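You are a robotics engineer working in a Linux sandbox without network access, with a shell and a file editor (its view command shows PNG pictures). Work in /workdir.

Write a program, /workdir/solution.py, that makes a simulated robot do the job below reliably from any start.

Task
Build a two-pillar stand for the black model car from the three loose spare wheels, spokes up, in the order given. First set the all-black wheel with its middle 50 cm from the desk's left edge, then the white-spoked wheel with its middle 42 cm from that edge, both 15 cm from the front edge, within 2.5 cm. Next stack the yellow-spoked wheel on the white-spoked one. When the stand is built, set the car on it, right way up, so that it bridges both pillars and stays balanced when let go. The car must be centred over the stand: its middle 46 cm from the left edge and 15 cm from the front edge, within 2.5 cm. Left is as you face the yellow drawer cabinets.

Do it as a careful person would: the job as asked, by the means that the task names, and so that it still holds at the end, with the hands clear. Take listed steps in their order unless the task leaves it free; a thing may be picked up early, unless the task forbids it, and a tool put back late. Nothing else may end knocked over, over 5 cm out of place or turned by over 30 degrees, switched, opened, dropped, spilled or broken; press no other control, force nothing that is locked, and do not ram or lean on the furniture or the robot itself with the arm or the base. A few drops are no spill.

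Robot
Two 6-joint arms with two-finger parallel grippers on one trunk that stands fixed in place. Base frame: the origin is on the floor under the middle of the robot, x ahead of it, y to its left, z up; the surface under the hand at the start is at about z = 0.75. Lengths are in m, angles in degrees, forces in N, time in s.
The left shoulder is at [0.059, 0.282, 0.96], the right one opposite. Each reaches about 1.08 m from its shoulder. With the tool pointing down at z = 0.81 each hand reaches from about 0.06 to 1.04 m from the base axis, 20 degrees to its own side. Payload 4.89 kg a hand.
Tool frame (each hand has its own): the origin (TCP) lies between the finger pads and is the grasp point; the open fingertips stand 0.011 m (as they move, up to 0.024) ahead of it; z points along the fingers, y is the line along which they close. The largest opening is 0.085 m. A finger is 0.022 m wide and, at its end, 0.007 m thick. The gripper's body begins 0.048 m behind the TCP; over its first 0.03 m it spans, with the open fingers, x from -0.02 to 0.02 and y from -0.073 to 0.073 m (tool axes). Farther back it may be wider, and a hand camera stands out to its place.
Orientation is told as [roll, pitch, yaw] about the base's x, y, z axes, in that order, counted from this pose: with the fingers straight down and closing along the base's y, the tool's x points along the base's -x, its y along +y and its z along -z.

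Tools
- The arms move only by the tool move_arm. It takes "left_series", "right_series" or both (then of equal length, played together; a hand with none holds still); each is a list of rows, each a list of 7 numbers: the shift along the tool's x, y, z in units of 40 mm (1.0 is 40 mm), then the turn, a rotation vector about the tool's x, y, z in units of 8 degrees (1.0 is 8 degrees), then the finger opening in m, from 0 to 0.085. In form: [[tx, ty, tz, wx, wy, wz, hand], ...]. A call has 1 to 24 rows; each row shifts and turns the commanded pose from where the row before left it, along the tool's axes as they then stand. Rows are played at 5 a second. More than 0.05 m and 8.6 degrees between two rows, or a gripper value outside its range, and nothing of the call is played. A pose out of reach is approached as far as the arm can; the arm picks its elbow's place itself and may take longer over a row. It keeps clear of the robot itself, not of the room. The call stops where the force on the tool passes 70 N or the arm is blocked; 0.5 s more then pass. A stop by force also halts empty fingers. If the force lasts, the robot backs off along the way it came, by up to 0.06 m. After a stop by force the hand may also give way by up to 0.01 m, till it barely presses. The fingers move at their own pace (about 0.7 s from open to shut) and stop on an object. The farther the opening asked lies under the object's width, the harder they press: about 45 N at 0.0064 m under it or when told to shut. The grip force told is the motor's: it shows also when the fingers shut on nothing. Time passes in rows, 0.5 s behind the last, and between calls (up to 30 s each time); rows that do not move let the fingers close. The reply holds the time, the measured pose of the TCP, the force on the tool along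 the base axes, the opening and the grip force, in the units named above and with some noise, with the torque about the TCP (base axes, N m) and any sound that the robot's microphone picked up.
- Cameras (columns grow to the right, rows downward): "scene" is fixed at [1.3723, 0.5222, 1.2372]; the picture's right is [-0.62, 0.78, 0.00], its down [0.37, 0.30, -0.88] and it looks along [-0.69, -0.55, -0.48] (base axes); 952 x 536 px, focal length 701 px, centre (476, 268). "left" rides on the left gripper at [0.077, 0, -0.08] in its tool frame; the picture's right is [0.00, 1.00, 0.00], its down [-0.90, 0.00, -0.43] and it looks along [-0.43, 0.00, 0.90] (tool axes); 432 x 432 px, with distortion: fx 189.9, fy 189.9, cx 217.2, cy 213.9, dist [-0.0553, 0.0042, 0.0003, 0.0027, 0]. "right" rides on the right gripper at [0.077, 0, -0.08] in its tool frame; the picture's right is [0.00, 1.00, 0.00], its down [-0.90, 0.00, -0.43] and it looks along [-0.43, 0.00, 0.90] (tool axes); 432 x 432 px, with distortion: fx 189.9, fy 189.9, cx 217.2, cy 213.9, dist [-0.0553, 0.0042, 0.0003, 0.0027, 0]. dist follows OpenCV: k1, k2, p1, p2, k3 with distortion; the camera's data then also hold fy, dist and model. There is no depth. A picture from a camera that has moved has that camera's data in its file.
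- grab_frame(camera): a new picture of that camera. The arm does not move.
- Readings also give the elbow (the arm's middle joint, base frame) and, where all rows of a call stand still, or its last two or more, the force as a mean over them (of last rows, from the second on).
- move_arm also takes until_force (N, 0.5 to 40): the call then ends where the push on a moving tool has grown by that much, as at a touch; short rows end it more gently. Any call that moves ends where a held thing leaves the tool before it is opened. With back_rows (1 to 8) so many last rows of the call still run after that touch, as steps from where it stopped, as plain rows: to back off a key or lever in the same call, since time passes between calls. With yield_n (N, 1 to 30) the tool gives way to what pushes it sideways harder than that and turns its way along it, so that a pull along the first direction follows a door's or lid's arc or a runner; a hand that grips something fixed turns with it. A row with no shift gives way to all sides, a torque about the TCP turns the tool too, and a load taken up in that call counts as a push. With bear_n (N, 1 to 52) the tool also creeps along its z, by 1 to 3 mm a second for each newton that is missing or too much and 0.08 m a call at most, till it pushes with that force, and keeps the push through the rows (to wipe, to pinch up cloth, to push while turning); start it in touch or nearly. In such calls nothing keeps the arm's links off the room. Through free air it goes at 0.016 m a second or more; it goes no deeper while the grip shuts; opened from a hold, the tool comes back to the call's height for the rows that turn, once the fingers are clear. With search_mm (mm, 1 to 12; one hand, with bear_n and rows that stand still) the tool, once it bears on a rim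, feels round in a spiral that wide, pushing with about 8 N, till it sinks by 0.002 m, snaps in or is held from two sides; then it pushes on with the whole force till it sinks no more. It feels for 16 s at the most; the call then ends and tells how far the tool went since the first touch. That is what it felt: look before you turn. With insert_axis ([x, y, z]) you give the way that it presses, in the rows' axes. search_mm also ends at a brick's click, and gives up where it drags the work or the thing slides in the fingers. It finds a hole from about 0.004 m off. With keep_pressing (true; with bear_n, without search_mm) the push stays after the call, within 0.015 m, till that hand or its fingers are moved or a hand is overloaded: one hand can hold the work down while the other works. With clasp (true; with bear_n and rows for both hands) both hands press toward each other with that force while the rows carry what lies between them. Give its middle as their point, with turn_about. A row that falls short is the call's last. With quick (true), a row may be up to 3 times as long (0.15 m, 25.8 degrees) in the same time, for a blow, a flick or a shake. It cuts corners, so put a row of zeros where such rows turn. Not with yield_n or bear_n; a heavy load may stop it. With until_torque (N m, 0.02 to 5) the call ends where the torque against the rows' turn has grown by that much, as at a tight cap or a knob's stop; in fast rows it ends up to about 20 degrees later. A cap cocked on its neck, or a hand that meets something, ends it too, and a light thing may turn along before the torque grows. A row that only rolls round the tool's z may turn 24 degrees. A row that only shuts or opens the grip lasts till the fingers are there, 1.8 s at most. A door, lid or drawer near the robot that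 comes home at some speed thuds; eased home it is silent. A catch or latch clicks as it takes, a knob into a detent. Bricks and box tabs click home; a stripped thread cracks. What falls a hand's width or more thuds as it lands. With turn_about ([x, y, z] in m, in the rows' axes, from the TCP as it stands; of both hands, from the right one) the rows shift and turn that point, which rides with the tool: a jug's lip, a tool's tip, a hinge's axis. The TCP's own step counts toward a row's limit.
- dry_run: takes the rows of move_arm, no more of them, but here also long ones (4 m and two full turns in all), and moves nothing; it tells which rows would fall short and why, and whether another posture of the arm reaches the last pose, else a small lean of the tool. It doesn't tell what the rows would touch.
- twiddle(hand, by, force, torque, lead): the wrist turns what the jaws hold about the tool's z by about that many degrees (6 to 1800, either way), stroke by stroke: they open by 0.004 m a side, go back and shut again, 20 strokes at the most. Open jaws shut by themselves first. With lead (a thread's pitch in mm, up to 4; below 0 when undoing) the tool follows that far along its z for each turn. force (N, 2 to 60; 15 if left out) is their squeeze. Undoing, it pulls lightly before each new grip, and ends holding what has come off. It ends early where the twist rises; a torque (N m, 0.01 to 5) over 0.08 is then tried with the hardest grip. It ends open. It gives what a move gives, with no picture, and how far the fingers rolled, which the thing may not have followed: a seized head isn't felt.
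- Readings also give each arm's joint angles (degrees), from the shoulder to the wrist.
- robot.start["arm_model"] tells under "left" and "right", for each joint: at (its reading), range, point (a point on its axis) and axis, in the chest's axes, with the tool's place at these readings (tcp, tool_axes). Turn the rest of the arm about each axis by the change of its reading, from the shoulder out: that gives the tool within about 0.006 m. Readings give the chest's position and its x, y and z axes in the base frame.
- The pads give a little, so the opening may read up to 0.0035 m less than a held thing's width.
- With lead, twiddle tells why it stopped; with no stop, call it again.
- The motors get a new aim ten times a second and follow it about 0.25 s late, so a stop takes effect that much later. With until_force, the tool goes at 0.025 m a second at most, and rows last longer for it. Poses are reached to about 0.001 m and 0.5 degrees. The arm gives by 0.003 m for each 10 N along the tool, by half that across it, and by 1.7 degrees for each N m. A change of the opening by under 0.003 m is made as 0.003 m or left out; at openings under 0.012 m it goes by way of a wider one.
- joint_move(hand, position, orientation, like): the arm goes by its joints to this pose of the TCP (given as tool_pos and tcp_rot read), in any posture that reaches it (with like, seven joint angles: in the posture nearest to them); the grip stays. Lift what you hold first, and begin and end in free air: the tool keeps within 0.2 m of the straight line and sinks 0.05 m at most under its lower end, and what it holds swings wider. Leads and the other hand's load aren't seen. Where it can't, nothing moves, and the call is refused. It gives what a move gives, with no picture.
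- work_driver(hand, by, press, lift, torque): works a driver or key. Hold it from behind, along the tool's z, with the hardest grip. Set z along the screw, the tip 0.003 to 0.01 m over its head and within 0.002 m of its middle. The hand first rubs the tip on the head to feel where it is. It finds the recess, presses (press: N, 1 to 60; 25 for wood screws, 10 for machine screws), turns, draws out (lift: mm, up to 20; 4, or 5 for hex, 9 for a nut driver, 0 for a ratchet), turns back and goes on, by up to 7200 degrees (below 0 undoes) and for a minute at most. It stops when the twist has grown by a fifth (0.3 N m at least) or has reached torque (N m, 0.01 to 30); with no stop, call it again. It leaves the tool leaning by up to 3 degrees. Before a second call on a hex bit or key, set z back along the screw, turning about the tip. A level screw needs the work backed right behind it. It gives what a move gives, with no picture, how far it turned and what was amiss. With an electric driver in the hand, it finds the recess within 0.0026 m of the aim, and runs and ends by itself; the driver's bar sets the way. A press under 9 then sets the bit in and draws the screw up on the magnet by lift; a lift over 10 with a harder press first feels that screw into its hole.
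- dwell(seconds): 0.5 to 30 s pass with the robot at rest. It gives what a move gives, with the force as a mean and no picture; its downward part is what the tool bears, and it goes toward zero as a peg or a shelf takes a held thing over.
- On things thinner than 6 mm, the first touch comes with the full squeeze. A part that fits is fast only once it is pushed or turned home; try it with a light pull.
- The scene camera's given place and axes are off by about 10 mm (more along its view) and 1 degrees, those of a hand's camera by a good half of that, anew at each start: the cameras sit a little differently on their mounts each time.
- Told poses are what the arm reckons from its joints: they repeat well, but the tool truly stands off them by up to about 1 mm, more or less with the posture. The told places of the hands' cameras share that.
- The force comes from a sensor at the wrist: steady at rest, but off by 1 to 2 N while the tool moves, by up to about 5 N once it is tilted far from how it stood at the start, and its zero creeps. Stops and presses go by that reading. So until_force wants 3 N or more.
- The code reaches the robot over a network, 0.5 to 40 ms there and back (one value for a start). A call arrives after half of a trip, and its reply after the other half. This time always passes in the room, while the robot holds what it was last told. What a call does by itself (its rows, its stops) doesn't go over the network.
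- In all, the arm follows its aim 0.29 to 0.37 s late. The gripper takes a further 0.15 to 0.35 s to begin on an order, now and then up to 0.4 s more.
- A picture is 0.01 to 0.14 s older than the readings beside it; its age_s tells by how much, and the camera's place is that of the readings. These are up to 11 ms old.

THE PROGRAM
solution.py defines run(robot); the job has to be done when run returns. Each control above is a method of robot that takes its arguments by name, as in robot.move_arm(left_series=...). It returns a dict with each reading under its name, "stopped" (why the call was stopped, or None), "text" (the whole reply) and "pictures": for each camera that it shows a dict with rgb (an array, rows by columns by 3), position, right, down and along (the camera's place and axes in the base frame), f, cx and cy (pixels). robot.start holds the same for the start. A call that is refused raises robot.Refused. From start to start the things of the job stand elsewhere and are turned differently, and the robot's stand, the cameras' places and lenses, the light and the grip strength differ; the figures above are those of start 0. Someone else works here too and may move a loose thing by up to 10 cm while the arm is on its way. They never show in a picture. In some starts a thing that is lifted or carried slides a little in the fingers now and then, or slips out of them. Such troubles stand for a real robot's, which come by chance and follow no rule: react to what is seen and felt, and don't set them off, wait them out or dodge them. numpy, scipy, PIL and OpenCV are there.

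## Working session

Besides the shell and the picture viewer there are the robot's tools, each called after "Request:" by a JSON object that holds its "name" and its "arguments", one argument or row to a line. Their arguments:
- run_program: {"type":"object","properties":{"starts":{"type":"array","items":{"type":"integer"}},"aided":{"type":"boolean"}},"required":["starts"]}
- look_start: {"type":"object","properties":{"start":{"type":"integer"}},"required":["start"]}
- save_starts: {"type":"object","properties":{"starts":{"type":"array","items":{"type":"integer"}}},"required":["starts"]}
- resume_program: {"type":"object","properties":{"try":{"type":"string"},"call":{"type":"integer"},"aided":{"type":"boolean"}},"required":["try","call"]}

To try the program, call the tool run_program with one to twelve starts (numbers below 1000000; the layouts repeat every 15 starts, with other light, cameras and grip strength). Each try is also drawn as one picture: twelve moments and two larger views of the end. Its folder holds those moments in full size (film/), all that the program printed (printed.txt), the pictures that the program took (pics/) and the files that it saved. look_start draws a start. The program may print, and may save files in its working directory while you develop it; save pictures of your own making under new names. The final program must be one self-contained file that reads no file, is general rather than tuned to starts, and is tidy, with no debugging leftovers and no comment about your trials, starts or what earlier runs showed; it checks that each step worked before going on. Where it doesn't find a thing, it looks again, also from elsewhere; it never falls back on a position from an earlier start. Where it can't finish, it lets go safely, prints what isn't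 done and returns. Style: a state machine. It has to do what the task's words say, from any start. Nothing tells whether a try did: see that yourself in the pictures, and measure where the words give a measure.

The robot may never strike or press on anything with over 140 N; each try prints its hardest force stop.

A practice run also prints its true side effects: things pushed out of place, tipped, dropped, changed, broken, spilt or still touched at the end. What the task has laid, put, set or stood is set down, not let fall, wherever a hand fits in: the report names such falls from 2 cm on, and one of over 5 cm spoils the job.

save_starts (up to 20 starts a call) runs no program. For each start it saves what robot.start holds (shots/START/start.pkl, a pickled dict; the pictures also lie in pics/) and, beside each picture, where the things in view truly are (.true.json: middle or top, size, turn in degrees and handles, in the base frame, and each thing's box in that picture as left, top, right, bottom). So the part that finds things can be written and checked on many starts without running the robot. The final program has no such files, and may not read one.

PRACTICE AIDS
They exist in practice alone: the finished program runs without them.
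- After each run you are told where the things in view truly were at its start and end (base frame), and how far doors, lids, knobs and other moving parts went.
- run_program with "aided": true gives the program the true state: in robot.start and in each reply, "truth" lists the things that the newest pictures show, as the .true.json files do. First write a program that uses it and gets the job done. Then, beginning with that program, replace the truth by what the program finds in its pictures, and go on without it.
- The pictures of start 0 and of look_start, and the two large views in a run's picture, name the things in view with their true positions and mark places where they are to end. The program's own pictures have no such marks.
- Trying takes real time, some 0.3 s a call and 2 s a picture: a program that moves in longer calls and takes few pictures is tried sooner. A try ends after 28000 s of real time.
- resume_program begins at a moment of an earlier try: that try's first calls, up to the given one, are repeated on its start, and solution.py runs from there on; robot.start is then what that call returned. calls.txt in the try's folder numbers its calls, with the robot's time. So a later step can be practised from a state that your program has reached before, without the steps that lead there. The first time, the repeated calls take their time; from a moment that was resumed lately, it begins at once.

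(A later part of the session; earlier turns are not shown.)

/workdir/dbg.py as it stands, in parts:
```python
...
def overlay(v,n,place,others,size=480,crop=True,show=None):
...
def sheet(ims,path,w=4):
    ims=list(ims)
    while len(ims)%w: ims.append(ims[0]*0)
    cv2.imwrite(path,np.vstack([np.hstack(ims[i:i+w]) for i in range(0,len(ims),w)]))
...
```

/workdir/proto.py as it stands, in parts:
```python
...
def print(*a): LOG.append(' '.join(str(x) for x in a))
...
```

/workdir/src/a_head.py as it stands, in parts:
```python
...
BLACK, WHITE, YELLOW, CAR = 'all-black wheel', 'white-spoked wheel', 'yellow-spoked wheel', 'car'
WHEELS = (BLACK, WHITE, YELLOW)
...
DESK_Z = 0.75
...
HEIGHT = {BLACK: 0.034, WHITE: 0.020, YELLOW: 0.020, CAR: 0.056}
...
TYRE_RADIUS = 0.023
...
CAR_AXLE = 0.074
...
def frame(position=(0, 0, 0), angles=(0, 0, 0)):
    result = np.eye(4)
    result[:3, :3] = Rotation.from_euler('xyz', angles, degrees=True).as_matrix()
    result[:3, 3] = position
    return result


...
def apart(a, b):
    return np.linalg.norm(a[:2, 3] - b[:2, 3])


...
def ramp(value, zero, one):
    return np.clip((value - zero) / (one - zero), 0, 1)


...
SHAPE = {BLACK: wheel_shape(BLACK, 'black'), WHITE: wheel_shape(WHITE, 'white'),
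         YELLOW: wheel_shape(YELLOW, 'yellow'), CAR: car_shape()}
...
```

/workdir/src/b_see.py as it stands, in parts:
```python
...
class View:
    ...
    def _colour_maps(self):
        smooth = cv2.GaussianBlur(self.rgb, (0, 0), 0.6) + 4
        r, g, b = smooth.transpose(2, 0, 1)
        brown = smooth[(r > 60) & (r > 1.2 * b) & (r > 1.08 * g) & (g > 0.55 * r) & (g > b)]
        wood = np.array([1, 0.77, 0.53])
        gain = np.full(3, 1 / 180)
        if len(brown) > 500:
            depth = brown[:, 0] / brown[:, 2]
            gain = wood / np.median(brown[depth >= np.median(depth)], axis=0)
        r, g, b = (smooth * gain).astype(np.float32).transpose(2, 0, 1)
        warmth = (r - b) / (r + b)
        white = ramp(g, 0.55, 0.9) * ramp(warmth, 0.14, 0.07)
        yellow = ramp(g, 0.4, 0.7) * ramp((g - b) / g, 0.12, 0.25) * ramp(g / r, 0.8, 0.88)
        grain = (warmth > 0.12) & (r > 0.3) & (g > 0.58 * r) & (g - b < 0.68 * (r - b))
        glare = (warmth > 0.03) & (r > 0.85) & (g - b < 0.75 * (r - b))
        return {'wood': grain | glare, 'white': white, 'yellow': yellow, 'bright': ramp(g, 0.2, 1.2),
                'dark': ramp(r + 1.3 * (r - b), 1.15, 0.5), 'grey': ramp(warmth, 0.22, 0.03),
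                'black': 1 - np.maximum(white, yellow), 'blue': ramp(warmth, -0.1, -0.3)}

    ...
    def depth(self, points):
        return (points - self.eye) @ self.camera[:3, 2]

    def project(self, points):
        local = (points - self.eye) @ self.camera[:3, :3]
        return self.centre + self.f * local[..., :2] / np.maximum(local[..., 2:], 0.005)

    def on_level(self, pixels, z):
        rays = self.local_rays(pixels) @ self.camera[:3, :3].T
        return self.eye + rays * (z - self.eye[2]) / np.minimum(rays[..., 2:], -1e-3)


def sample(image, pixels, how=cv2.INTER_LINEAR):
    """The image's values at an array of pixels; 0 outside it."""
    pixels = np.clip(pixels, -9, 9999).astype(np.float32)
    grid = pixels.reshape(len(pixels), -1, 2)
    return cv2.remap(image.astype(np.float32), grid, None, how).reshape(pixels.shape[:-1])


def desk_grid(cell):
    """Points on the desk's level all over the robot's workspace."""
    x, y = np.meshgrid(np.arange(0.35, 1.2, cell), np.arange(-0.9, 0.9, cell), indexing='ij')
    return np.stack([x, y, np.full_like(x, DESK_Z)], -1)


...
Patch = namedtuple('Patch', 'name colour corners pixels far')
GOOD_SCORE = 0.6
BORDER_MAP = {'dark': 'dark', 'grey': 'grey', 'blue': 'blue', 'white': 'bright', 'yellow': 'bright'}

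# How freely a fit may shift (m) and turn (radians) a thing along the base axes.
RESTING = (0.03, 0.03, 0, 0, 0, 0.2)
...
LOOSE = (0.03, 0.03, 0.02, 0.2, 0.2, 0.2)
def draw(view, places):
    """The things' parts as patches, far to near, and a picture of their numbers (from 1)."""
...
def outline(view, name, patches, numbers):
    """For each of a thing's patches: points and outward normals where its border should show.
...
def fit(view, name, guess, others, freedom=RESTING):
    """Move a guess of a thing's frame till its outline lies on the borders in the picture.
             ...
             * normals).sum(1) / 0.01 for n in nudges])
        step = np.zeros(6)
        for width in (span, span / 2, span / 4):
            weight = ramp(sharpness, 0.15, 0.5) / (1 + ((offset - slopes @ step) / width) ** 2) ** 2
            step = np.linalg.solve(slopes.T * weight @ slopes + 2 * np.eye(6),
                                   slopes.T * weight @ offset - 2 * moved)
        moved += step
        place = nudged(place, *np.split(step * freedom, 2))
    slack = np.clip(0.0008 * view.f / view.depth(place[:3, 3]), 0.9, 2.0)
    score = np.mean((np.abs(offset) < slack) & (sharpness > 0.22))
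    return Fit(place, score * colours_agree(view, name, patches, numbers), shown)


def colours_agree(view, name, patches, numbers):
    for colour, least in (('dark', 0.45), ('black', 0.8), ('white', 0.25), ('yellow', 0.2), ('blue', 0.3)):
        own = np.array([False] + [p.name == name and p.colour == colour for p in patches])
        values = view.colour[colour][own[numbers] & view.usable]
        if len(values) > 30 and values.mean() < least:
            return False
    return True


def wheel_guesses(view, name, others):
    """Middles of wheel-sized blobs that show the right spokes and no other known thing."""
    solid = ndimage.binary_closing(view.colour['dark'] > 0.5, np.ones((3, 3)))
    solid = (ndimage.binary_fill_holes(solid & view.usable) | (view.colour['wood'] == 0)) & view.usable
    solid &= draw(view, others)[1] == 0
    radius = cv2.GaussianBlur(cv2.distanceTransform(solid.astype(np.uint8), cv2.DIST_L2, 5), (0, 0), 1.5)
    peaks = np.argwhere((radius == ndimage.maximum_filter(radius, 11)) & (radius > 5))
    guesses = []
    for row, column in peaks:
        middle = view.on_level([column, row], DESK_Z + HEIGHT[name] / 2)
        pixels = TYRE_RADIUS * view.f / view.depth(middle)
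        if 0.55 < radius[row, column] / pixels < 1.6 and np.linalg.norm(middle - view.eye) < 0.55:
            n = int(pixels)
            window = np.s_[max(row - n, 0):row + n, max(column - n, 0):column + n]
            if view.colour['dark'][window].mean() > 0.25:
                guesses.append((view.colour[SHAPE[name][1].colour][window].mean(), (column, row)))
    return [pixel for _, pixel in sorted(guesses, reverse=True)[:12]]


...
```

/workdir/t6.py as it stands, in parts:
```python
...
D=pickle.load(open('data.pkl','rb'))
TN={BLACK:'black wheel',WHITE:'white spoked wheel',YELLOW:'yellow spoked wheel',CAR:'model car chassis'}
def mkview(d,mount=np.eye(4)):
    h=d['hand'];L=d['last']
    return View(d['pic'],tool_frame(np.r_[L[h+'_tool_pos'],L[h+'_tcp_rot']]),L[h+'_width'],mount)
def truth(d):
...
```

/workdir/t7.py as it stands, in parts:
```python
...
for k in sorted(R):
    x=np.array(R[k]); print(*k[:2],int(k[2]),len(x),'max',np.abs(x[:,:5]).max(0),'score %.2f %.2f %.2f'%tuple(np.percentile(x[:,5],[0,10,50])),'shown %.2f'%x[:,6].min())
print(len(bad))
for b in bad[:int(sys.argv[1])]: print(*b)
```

View /workdir/pics/dbg.png

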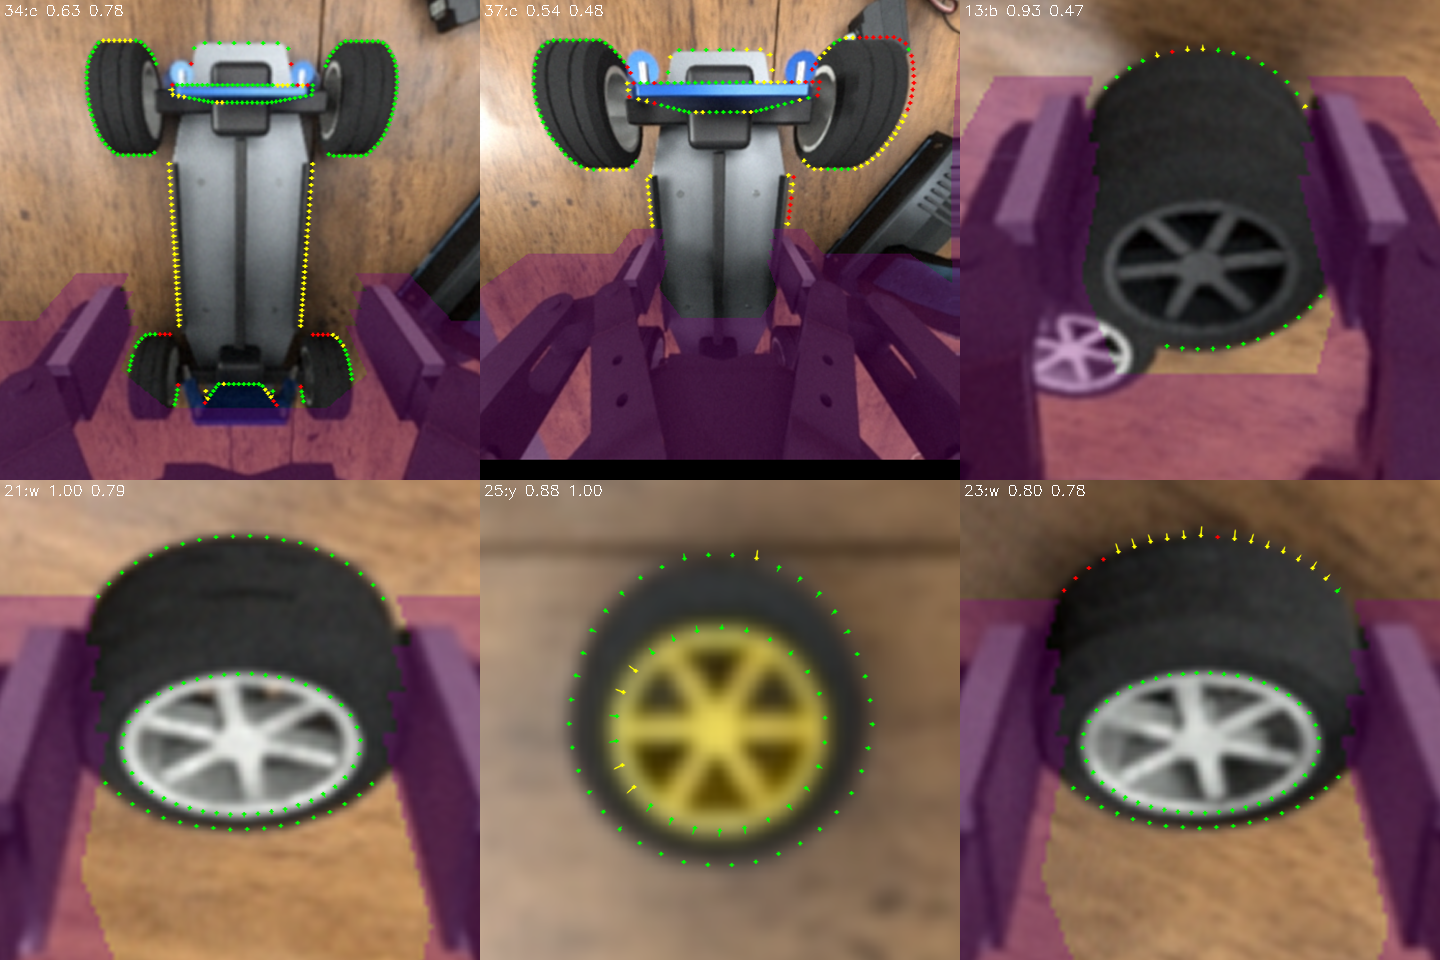

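```bash
cd /workdir && python - <<'E'
a=open('src/a_head.py').read(); b=open('src/b_see.py').read()
a=a.replace("0.0345","0.0335")
open('src/a_head.py','w').write(a)
b=b.replace("""        return {'wood': grain | glare, 'white': white, 'yellow': yellow, 'bright': ramp(g, 0.2, 1.2),
                'dark': ramp(r + 1.3 * (r - b), 1.15, 0.5), 'grey': ramp(warmth, 0.22, 0.03),
""","""        dark, grey = ramp(r + 1.3 * (r - b), 1.15, 0.5), ramp(warmth, 0.22, 0.03)
        return {'wood': grain | glare, 'white': white, 'yellow': yellow, 'bright': ramp(g, 0.2, 1.2),
                'dark': dark, 'grey': grey, 'rubber': dark * (0.4 + 0.6 * ramp(warmth, 0.28, 0.08)),
""")
b=b.replace("BORDER_MAP = {'dark': 'dark',","BORDER_MAP = {'dark': 'rubber',")
b=b.replace("slack = np.clip(0.0008 * view.f / view.depth(place[:3, 3]), 0.9, 2.0)","slack = np.clip(0.001 * view.f / view.depth(place[:3, 3]), 0.9, 2.0) * (1.4 if name == CAR else 1)")
open('src/b_see.py','w').write(b)
t=open('t7.py').read()
t=t.replace("x=np.array(R[k]); print(","x=np.array(R[k])\n    if x[:,5].min()<.7 or np.abs(x[:,:3]).max()>3: print(")
open('t7.py','w').write(t)
E
cat src/a_head.py src/b_see.py > lib.py && python t7.py 24
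```

```text
36.88065791130066
all-b down 1 14 max [1.2 1.8 0.  0.  0. ] score 0.00 0.66 0.91 shown 0.90
all-b gripped 1 14 max [1.2 1.3 0.  0.  0. ] score 0.60 0.64 0.96 shown 0.47
all-b near 1 19 max [ 5.2 27.3  0.   0.   0. ] score 0.00 0.79 1.00 shown 0.82
all-b survey 0 52 max [1.8 8.  0.  0.  0. ] score 0.52 0.92 1.00 shown 0.46
car down 1 17 max [2.3 1.5 0.  0.  0.2] score 0.54 0.60 0.72 shown 0.51
car gripped 1 17 max [2.1 1.3 0.  0.  0.4] score 0.41 0.52 0.77 shown 0.40
car lifted 1 17 max [2.1 1.5 1.8 1.4 0.5] score 0.67 0.76 0.84 shown 0.41
car over 1 17 max [3.1 1.9 2.5 1.7 0.5] score 0.73 0.77 0.86 shown 0.35
car survey 0 57 max [8.2 3.3 0.  0.  6.1] score 0.49 0.69 0.77 shown 0.22
white near 1 18 max [2.7 5.3 0.  0.  0. ] score 0.99 0.99 1.00 shown 1.00
white survey 0 85 max [2.1 5.6 0.  0.  0. ] score 0.30 0.64 0.91 shown 0.20
yello placed 0 28 max [2.8 2.3 0.  0.  0. ] score 0.50 0.53 0.74 shown 0.41
yello survey 0 63 max [2.3 6.3 0.  0.  0. ] score 0.43 0.65 0.85 shown 0.26
43
0 start0 survey white [-0.0, -0.4, 0.0] 0.42 0.88 0.58
0 start0 survey yello [-0.2, -0.5, 0.0] 0.5 1.0 0.41
5 start0 survey all-b [0.1, 1.6, 0.0] 0.52 0.85 0.44
6 start0 survey white [-1.1, 1.2, 0.0] 0.51 0.89 0.45
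9 start0 near black w all-b [-5.2, -27.3, 0.0] 0.17 0.88 0.19
16 start0 placed black yello [1.9, 0.7, 0.0] 0.52 0.8 0.42
24 start0 placed white yello [2.2, 0.4, 0.0] 0.54 0.88 0.39
58 start1 near white s white [2.7, 4.5, 0.0] 1.0 1.0 0.16
87 start2 survey yello [-0.5, -1.9, 0.0] 0.55 0.98 0.38
124 start4 survey yello [2.3, 6.3, 0.0] 0.65 0.7 0.59
157 start4 down model c car [-2.3, -1.5, 0.0] 0.54 0.53 0.14
158 start4 gripped mode car [-1.9, -1.3, 0.0] 0.52 0.47 0.14
164 start4 down model c car [-2.2, -0.3, 0.0] 0.59 0.54 0.14
165 start4 gripped mode car [-2.1, -1.1, 0.0] 0.41 0.47 0.14
171 start5 survey yello [-0.5, 5.3, 0.0] 0.77 0.83 0.55
179 start5 near black w all-b [-2.4, 8.7, 0.0] 1.0 0.82 0.18
180 start5 near black w all-b [-0.1, 0.5, 0.0] 0.0 0.93 0.17
182 start5 down black w all-b [-0.2, 1.2, 0.0] 0.0 1.0 0.15
207 start5 gripped mode car [-0.6, 1.1, 0.0] 0.59 0.48 0.13
212 start6 survey white [0.0, -5.6, 0.0] 0.75 0.44 0.62
216 start6 survey all-b [-1.1, -8.0, 0.0] 1.0 0.46 0.55
216 start6 survey car [8.2, -3.3, 0.0] 0.82 0.22 0.69
218 start6 survey white [0.1, -4.9, 0.0] 0.72 0.5 0.49
246 start6 down model c car [-1.1, 0.4, 0.0] 0.6 0.57 0.13
```

```bash
cd /workdir && sed -i 's/view.depth(place\[:3, 3\]), 0.9, 2.0)/view.depth(place[:3, 3]), 1.2, 2.2)/' src/b_see.py && cat src/a_head.py src/b_see.py > lib.py && python - <<'E'
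from dbg import *
M=pickle.load(open('mounts.pkl','rb')); ims=[]
for i,n in((180,BLACK),(182,BLACK),(165,CAR)):
    d=D[i]; v=mkview(d,M[d['run'],d['hand']]); T=truth(d); O={k:T[k] for k in T if k!=n}
    f=fit(v,n,T[n],O); p,num=draw(v,{**O,n:f.place})
    for c in('dark','black','blue'):
        own=np.array([False]+[q.name==n and q.colour==c for q in p]); x=v.colour[c][own[num]&v.usable]
        if len(x): print(i,c,x.mean())
    ims.append(overlay(v,n,f.place,O,size=400))
sheet(ims,'pics/dbg.png',3)
E
```

```text
180 dark 0.97575265
180 black 0.7943395
182 dark 0.9822921
182 black 0.7880103
165 dark 0.9510616
165 blue 0.5087703
```

View /workdir/pics/dbg.png

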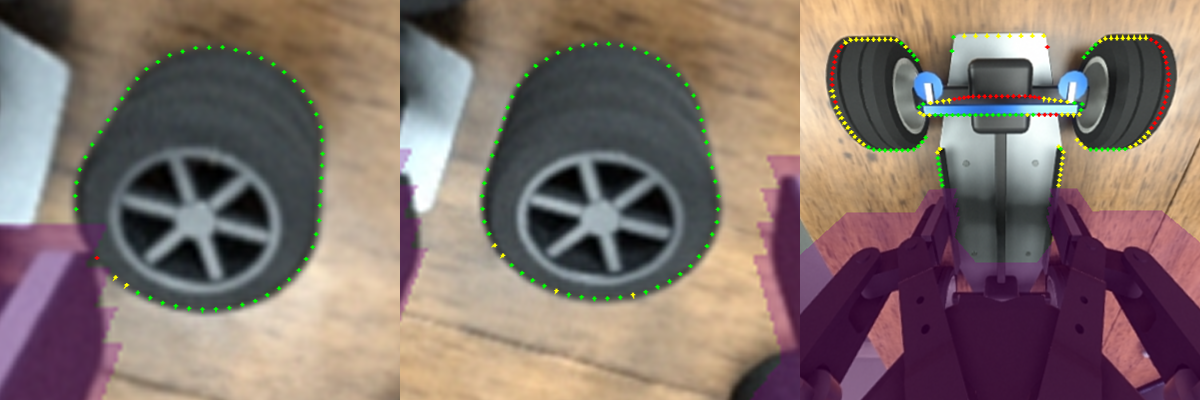

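```bash
cd /workdir && cat > t8.py <<'E'
from t6 import *
M=pickle.load(open('mounts.pkl','rb')); R={}
for i,d in enumerate(D):
    v=mkview(d,M[d['run'],d['hand']]); T=truth(d)
    p,num=draw(v,T)
    for n in T:
        if TN[n] not in d['seen']: continue
        dist=np.linalg.norm(T[n][:3,3]-v.eye)
        if dist>.45: continue
        for c in {q.colour for q in p if q.name==n}-{'plain','grey'}:
            own=np.array([False]+[q.name==n and q.colour==c for q in p]); m=own[num]&v.usable
            if m.sum()<=30: continue
            for k in ([c] if c in('dark','blue') else ['white','yellow','bright']):
                R.setdefault((n[:5],c,k),[]).append(v.colour[k][m].mean())
for k in sorted(R): print(k,len(R[k]),np.round(np.percentile(R[k],[0,1,5,50,95,99,100]),2))
E
python t8.py
```

```text
('all-b', 'black', 'bright') 302 [0.03 0.03 0.05 0.17 0.28 0.3  0.44]
('all-b', 'black', 'white') 302 [0.   0.   0.   0.01 0.19 0.25 0.28]
('all-b', 'black', 'yellow') 302 [0.   0.   0.   0.   0.   0.   0.06]
('all-b', 'dark', 'dark') 330 [0.4  0.74 0.86 0.95 0.99 1.   1.  ]
('car', 'blue', 'blue') 251 [0.   0.13 0.46 0.83 0.94 0.98 1.  ]
('car', 'dark', 'dark') 285 [0.79 0.83 0.85 0.93 0.98 1.   1.  ]
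('white', 'dark', 'dark') 349 [0.47 0.68 0.78 0.91 0.99 1.   1.  ]
('white', 'white', 'bright') 286 [0.38 0.43 0.53 0.7  0.8  0.84 0.98]
('white', 'white', 'white') 286 [0.37 0.44 0.51 0.71 0.9  0.93 1.  ]
('white', 'white', 'yellow') 286 [0.   0.   0.   0.   0.01 0.01 0.02]
('yello', 'dark', 'dark') 242 [0.52 0.58 0.62 0.82 0.95 1.   1.  ]
('yello', 'yellow', 'bright') 226 [0.4  0.55 0.57 0.68 0.75 0.79 0.83]
('yello', 'yellow', 'white') 226 [0.   0.   0.   0.   0.   0.02 0.04]
('yello', 'yellow', 'yellow') 226 [0.4  0.59 0.61 0.8  0.96 0.99 1.  ]
```

```bash
cd /workdir && python - <<'E'
b=open('src/b_see.py').read()
b=b.replace("GOOD_SCORE = 0.6\n","GOOD_SCORE = {BLACK: 0.7, WHITE: 0.62, YELLOW: 0.62, CAR: 0.5}\n")
b=b.replace("('black', 0.8), ('white', 0.25), ('yellow', 0.2), ('blue', 0.3))","('black', 0.64), ('white', 0.3), ('yellow', 0.3), ('blue', 0.1))")
i=b.index("def wheel_guesses")
b=b[:i]+'''def is_good(name, result):
    return result.score >= GOOD_SCORE[name] and result.shown >= 0.33


def wheel_blobs(view, name, others):
    """The middles (pixels) of wheel-sized blobs that are no other known thing, the likeliest first."""
    solid = ~ndimage.binary_opening(view.colour['wood'], np.ones((3, 3))) | (view.colour['rubber'] > 0.6)
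    solid &= view.usable & (draw(view, others)[1] == 0)
    radius = cv2.GaussianBlur(cv2.distanceTransform(solid.astype(np.uint8), cv2.DIST_L2, 5), (0, 0), 1.5)
    blobs = []
    for row, column in np.argwhere((radius == ndimage.maximum_filter(radius, 9)) & (radius > 5)):
        middle = view.on_level([column, row], DESK_Z + HEIGHT[name] / 2)
        size = TYRE_RADIUS * view.f / view.depth(middle)
        if 0.55 < radius[row, column] / size < 1.7 and np.linalg.norm(middle - view.eye) < FARTHEST:
            n = int(size)
            window = np.s_[max(row - n, 0):row + n, max(column - n, 0):column + n]
            if view.colour['rubber'][window].mean() > 0.2:
                likeness = view.colour['rubber' if name == BLACK else SHAPE[name][1].colour][window].mean()
                blobs.append((likeness, column, row))
    return [blob[1:] for blob in sorted(blobs, reverse=True)[:8] if blob[0] > 0.08]


def wheel_guesses(view, name, others, lift):
    for pixel in wheel_blobs(view, name, others):
        yield frame(view.on_level(pixel, DESK_Z + lift + HEIGHT[name] / 2) - [0, 0, HEIGHT[name] / 2])


def car_guesses(view, lift):
    """Frames for the car from pairs of blue blobs that lie as far apart as its towers."""
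    blue = ndimage.binary_closing((view.colour['blue'] > 0.6) & view.usable, np.ones((3, 3)))
    _, _, stats, middles = cv2.connectedComponentsWithStats(blue.astype(np.uint8))
    largest = np.argsort(-stats[1:, cv2.CC_STAT_AREA])[:10] + 1
    middles = [middles[k] for k in largest if stats[k, cv2.CC_STAT_AREA] > 12]
    for pair in itertools.combinations(middles, 2):
        a, b = view.on_level(np.array(pair), DESK_Z + lift + 0.047)
        if abs(np.linalg.norm(b - a) - 2 * CAR_AXLE - 0.004) < 0.025:
            yaw = np.degrees(np.arctan2(b[1] - a[1], b[0] - a[0])) % 180 - 90
            yield frame((a + b) / 2 - [0, 0, 0.047], (0, 0, yaw))


def best_fit(view, name, guesses, others, freedom, farthest):
    """The frame from the best of the good fits, or None."""
    fits = [fit(view, name, guess, others, freedom) for guess in guesses
            if np.linalg.norm(guess[:3, 3] - view.eye) < farthest]
    fits = [result for result in fits if is_good(name, result) and result.shown > 0.5]
    return max(fits, key=lambda result: result.score).place if fits else None


def find(view, name, others):
    """Search a whole picture for a thing: flat on the desk, on another wheel, or lying askew.

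    Gives a dict with its frame, and that of a missing wheel if it stands on one.
    """
    def guesses(lift):
        return list(car_guesses(view, lift) if name == CAR else wheel_guesses(view, name, others, lift))

    place = best_fit(view, name, guesses(0), others, RESTING, FARTHEST)
    if place is not None:
        return {name: place}
    for below in set(WHEELS) - {name} if name != CAR else ():
        top = frame((0, 0, HEIGHT[below]))
        stacked = [others[below] @ top] if below in others else guesses(HEIGHT[below])
        place = best_fit(view, name, stacked, others, RESTING, NEAR)
        if place is not None:
            return {name: place, below: others.get(below, place @ np.linalg.inv(top))}
    place = best_fit(view, name, guesses(0.008) + guesses(0.025), others, LOOSE, NEAR)
    return {} if place is None else {name: place}


def is_bare(view, name, places):
    """Whether the desk's wood shows where the thing was thought to be."""
    patches, numbers = draw(view, places)
    own = np.array([False] + [p.name == name and p.colour != 'plain' for p in patches])[numbers]
    inside = ndimage.binary_erosion(own & view.usable, iterations=2)
    return inside.sum() > 60 and view.colour['wood'][inside].mean() > 0.25
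'''
b=b.replace("# How freely","NEAR, FARTHEST = 0.32, 0.48\n\n# How freely")
open('src/b_see.py','w').write(b)
E
cat src/a_head.py src/b_see.py > lib.py; cat > t9.py <<'E'
from t6 import *
M=pickle.load(open('mounts.pkl','rb')); R=Counter(); bad=[]; t0=time.time(); part=int(sys.argv[1])
for i,d in enumerate(D):
    w=d['tag'].split()[0]
    if w not in('survey','hover','placed','lost','near') or i%2!=part: continue
    v=mkview(d,M[d['run'],d['hand']]); T=truth(d)
    for n in T:
        dist=np.linalg.norm(T[n][:3,3]-v.eye); p,num=draw(v,T); sh=outline(v,n,p,num)[1]
        for mode in('known','none'):
            if mode=='none' and w!='survey': continue
            f=find(v,n,{k:T[k] for k in T if k!=n} if mode=='known' else {})
            vis=sh>.7 and dist<(.44 if T[n][2,3]<.755 else .3)
            if f:
                e=np.linalg.norm(f[n][:3,3]-T[n][:3,3]); ok=e<.009
                R[n[:5],mode,'ok' if ok else 'WRONG']+=1
                if not ok: bad.append((i,w,n[:5],mode,'wrong',round(e,3),np.round(f[n][:3,3],3).tolist(),round(dist,2)))
            elif vis: R[n[:5],mode,'miss']+=1; bad.append((i,w,n[:5],mode,'miss',round(sh,2),round(dist,2)))
        if sh>.3 and dist<.48 and is_bare(v,n,T): bad.append((i,w,n[:5],'bare',round(dist,2)))
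print(round(time.time()-t0),sorted(R.items()))
for b in bad[:22]: print(*b)
E
export OMP_NUM_THREADS=1; python t9.py 0 > o0 & python t9.py 1 > o1; wait; cat o0 o1
```

```text
62 [(('all-b', 'known', 'miss'), 3), (('all-b', 'known', 'ok'), 86), (('all-b', 'none', 'miss'), 1), (('all-b', 'none', 'ok'), 28), (('car', 'known', 'ok'), 62), (('car', 'none', 'ok'), 34), (('white', 'known', 'miss'), 8), (('white', 'known', 'ok'), 90), (('white', 'none', 'miss'), 4), (('white', 'none', 'ok'), 30), (('yello', 'known', 'miss'), 3), (('yello', 'known', 'ok'), 65), (('yello', 'none', 'miss'), 1), (('yello', 'none', 'ok'), 19)]
0 survey yello known miss 0.95 0.41
0 survey yello none miss 0.95 0.41
16 placed yello known miss 0.76 0.42
48 survey all-b none miss 1.0 0.28
84 survey white none miss 0.74 0.42
188 hover white known miss 1.0 0.25
338 placed all-b known miss 1.0 0.29
426 hover white known miss 0.79 0.3
432 lost white known miss 1.0 0.29
474 near yello known miss 1.0 0.16
520 placed all-b known miss 1.0 0.29
532 survey white known miss 1.0 0.33
532 survey white none miss 1.0 0.33
534 survey white known miss 0.87 0.44
534 survey white none miss 0.87 0.44
536 survey white known miss 1.0 0.3
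536 survey white none miss 1.0 0.3
546 hover white known miss 1.0 0.24
554 hover all-b known miss 1.0 0.29
554 hover white known miss 1.0 0.25
54 [(('all-b', 'known', 'WRONG'), 2), (('all-b', 'known', 'miss'), 4), (('all-b', 'known', 'ok'), 64), (('all-b', 'none', 'miss'), 3), (('all-b', 'none', 'ok'), 17), (('car', 'known', 'ok'), 46), (('car', 'none', 'ok'), 20), (('white', 'known', 'miss'), 18), (('white', 'known', 'ok'), 51), (('white', 'none', 'miss'), 4), (('white', 'none', 'ok'), 12), (('yello', 'known', 'miss'), 2), (('yello', 'known', 'ok'), 67), (('yello', 'none', 'miss'), 1), (('yello', 'none', 'ok'), 32)]
1 survey all-b none miss 1.0 0.38
5 survey all-b known miss 0.81 0.44
5 survey all-b none miss 0.81 0.44
7 survey white known miss 0.96 0.35
7 survey white none miss 0.96 0.35
9 near all-b known wrong 0.03 [0.826, -0.045, 0.75] 0.19
9 near all-b bare 0.19
25 hover white known miss 1.0 0.28
67 hover white known miss 1.0 0.28
129 survey yello known miss 1.0 0.31
129 survey yello none miss 1.0 0.31
171 survey white none miss 0.93 0.4
173 survey white known miss 1.0 0.34
173 survey white none miss 1.0 0.34
177 survey all-b none miss 1.0 0.28
179 near all-b known wrong 0.009 [0.758, -0.136, 0.75] 0.18
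189 near white known miss 1.0 0.17
189 near white bare 0.17
195 placed white known miss 1.0 0.26
219 survey white known miss 0.98 0.34
219 survey white none miss 0.98 0.34
289 hover all-b known miss 1.0 0.28
```

```bash
cd /workdir && cat > t10.py <<'E'
from dbg import *
M=pickle.load(open('mounts.pkl','rb')); ims=[]
for a in sys.argv[1:]:
    i,n,*m=a.split(':'); n={'b':BLACK,'w':WHITE,'y':YELLOW,'c':CAR}[n]
    d=D[int(i)]; v=mkview(d,M[d['run'],d['hand']]); T=truth(d); O={k:T[k] for k in T if k!=n}
    f=fit(v,n,T[n],O); G=list(wheel_guesses(v,n,{} if m else O,0))
    g=min(G,key=lambda g:apart(g,T[n])) if G else None
    r=fit(v,n,g,O) if G else None
    print(a,round(f.score,2),len(G),G and (round(apart(g,T[n]),3),round(r.score,2),round(apart(r.place,T[n]),3)))
    ims.append(overlay(v,n,r.place if G and apart(g,T[n])<.03 else f.place,O,size=240))
sheet(ims,'pics/dbg.png',6)
E
python t10.py 188:w 338:b 432:w 474:y 532:w 546:w 554:b 25:w 129:y 48:b:n 177:b:n 195:w
```

```text
188:w 1.0 1 (np.float64(0.15), np.float64(0.0), np.float64(0.161))
338:b 1.0 8 (np.float64(0.175), np.float64(0.1), np.float64(0.175))
432:w 1.0 8 (np.float64(0.34), np.float64(0.42), np.float64(0.342))
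474:y 1.0 0 []
532:w 1.0 3 (np.float64(0.138), np.float64(0.2), np.float64(0.134))
546:w 1.0 0 []
554:b 0.97 8 (np.float64(0.371), np.float64(0.0), np.float64(0.375))
25:w 0.85 8 (np.float64(0.351), np.float64(0.15), np.float64(0.346))
129:y 1.0 3 (np.float64(0.123), np.float64(0.0), np.float64(0.125))
48:b:n 1.0 8 (np.float64(0.202), 0.0, np.float64(0.202))
177:b:n 1.0 8 (np.float64(0.202), 0.0, np.float64(0.202))
195:w 1.0 1 (np.float64(0.205), np.float64(0.41), np.float64(0.198))
```

View /workdir/pics/dbg.png

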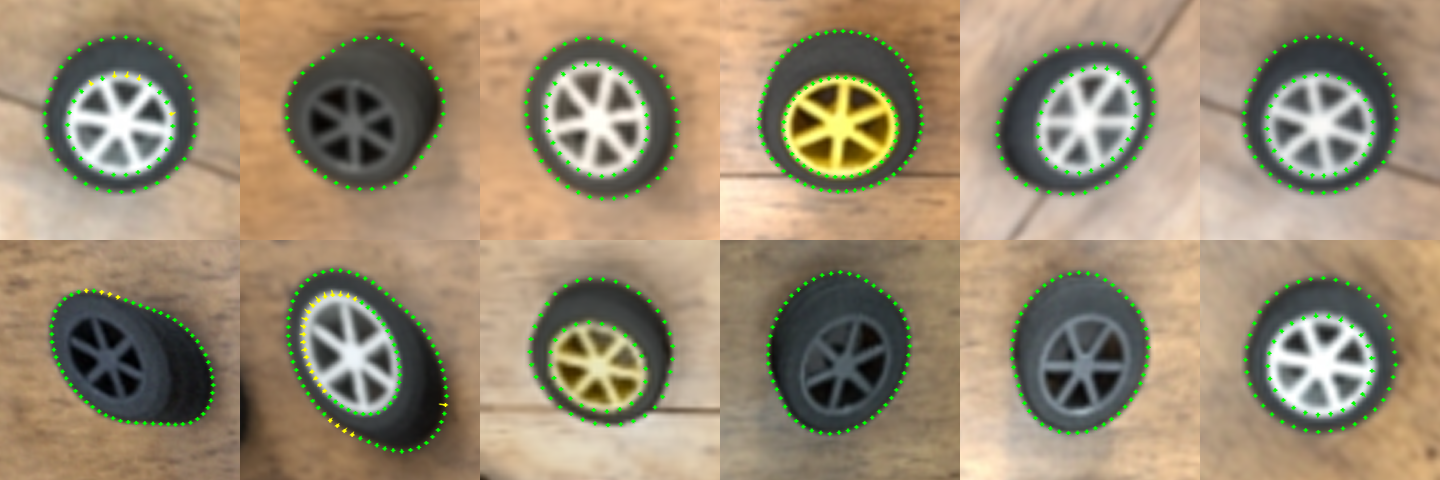

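```bash
cd /workdir && python - <<'E'
b=open('src/b_see.py').read()
i=b.index("def wheel_blobs"); j=b.index("def car_guesses")
b=b[:i]+'''def wheel_guesses(view, name, others, lift):
    """Frames for a wheel where the right spokes show in a ring of rubber that is no known thing."""
    cell, level = 0.002, HEIGHT[name] * (0.5 if name == BLACK else 1)
    grid = desk_grid(cell) + [0, 0, lift]
    pixels = view.project(grid + [0, 0, level])
    unknown = view.usable & (draw(view, others)[1] == 0)
    radius = cell * np.hypot(*(np.indices((41, 41)) - 20))

    def share(colour, inner, outer):
        band = ((radius >= inner) & (radius < outer)).astype(np.float32)
        return cv2.filter2D(sample(view.colour[colour] * unknown, pixels), -1, band / band.sum())

    likeness = (share('dark' if name == BLACK else SHAPE[name][1].colour, 0, 0.015)
                * share('rubber', 0.017, 0.022) * (1 - share('dark', 0.032, 0.04)))
    peaks = (likeness == ndimage.maximum_filter(likeness, 13)) & (likeness > 0.05)
    peaks &= np.linalg.norm(grid - view.eye, axis=-1) < FARTHEST
    return [frame(point) for point in grid[peaks][np.argsort(-likeness[peaks])[:5]]]


'''+b[j:]
open('src/b_see.py','w').write(b)
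E
cat src/a_head.py src/b_see.py > lib.py; export OMP_NUM_THREADS=1; python t9.py 0 > o0 & python t9.py 1 > o1; wait; cat o0 o1 | sed "s/[()',]//g"
```

```text
178 [all-b known WRONG 1 all-b known ok 91 all-b none ok 31 car known ok 62 car none ok 34 white known ok 100 white none ok 36 yello known miss 2 yello known ok 66 yello none miss 1 yello none ok 19]
0 survey yello known miss 0.95 0.41
0 survey yello none miss 0.95 0.41
16 placed yello known miss 0.76 0.42
244 hover all-b known wrong 0.506 [0.964 -0.343 0.75] 0.37
169 [all-b known WRONG 2 all-b known miss 1 all-b known ok 68 all-b none miss 1 all-b none ok 19 car known ok 46 car none ok 20 white known ok 69 white none ok 17 yello known ok 70 yello none ok 34]
5 survey all-b known miss 0.81 0.44
5 survey all-b none miss 0.81 0.44
9 near all-b known wrong 0.03 [0.826 -0.045 0.75] 0.19
9 near all-b bare 0.19
179 near all-b known wrong 0.009 [0.758 -0.136 0.75] 0.18
189 near white bare 0.17
```

```bash
cd /workdir && python - <<'E'
from dbg import *
M=pickle.load(open('mounts.pkl','rb'))
d=D[244]; v=mkview(d,M[d['run'],d['hand']]); T=truth(d); n=BLACK; O={k:T[k] for k in T if k!=n}
F=[fit(v,n,g,O) for g in wheel_guesses(v,n,O,0)]
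for f in F: print(f.place[:3,3].round(3),round(f.score,2),round(f.shown,2))
f=max(F,key=lambda f:f.score)
sheet([overlay(v,n,f.place,O,size=400),overlay(v,n,f.place,O,size=400,crop=False)],'pics/dbg.png',2)
E
```

```text
[ 1.063 -0.296  0.75 ] 0.0 1.0
[ 0.506 -0.362  0.75 ] 0.0 0.46
[ 0.551 -0.349  0.75 ] 0.14 0.79
[ 0.965 -0.342  0.75 ] 0.48 0.55
[ 0.923 -0.411  0.75 ] 0.71 0.46
```

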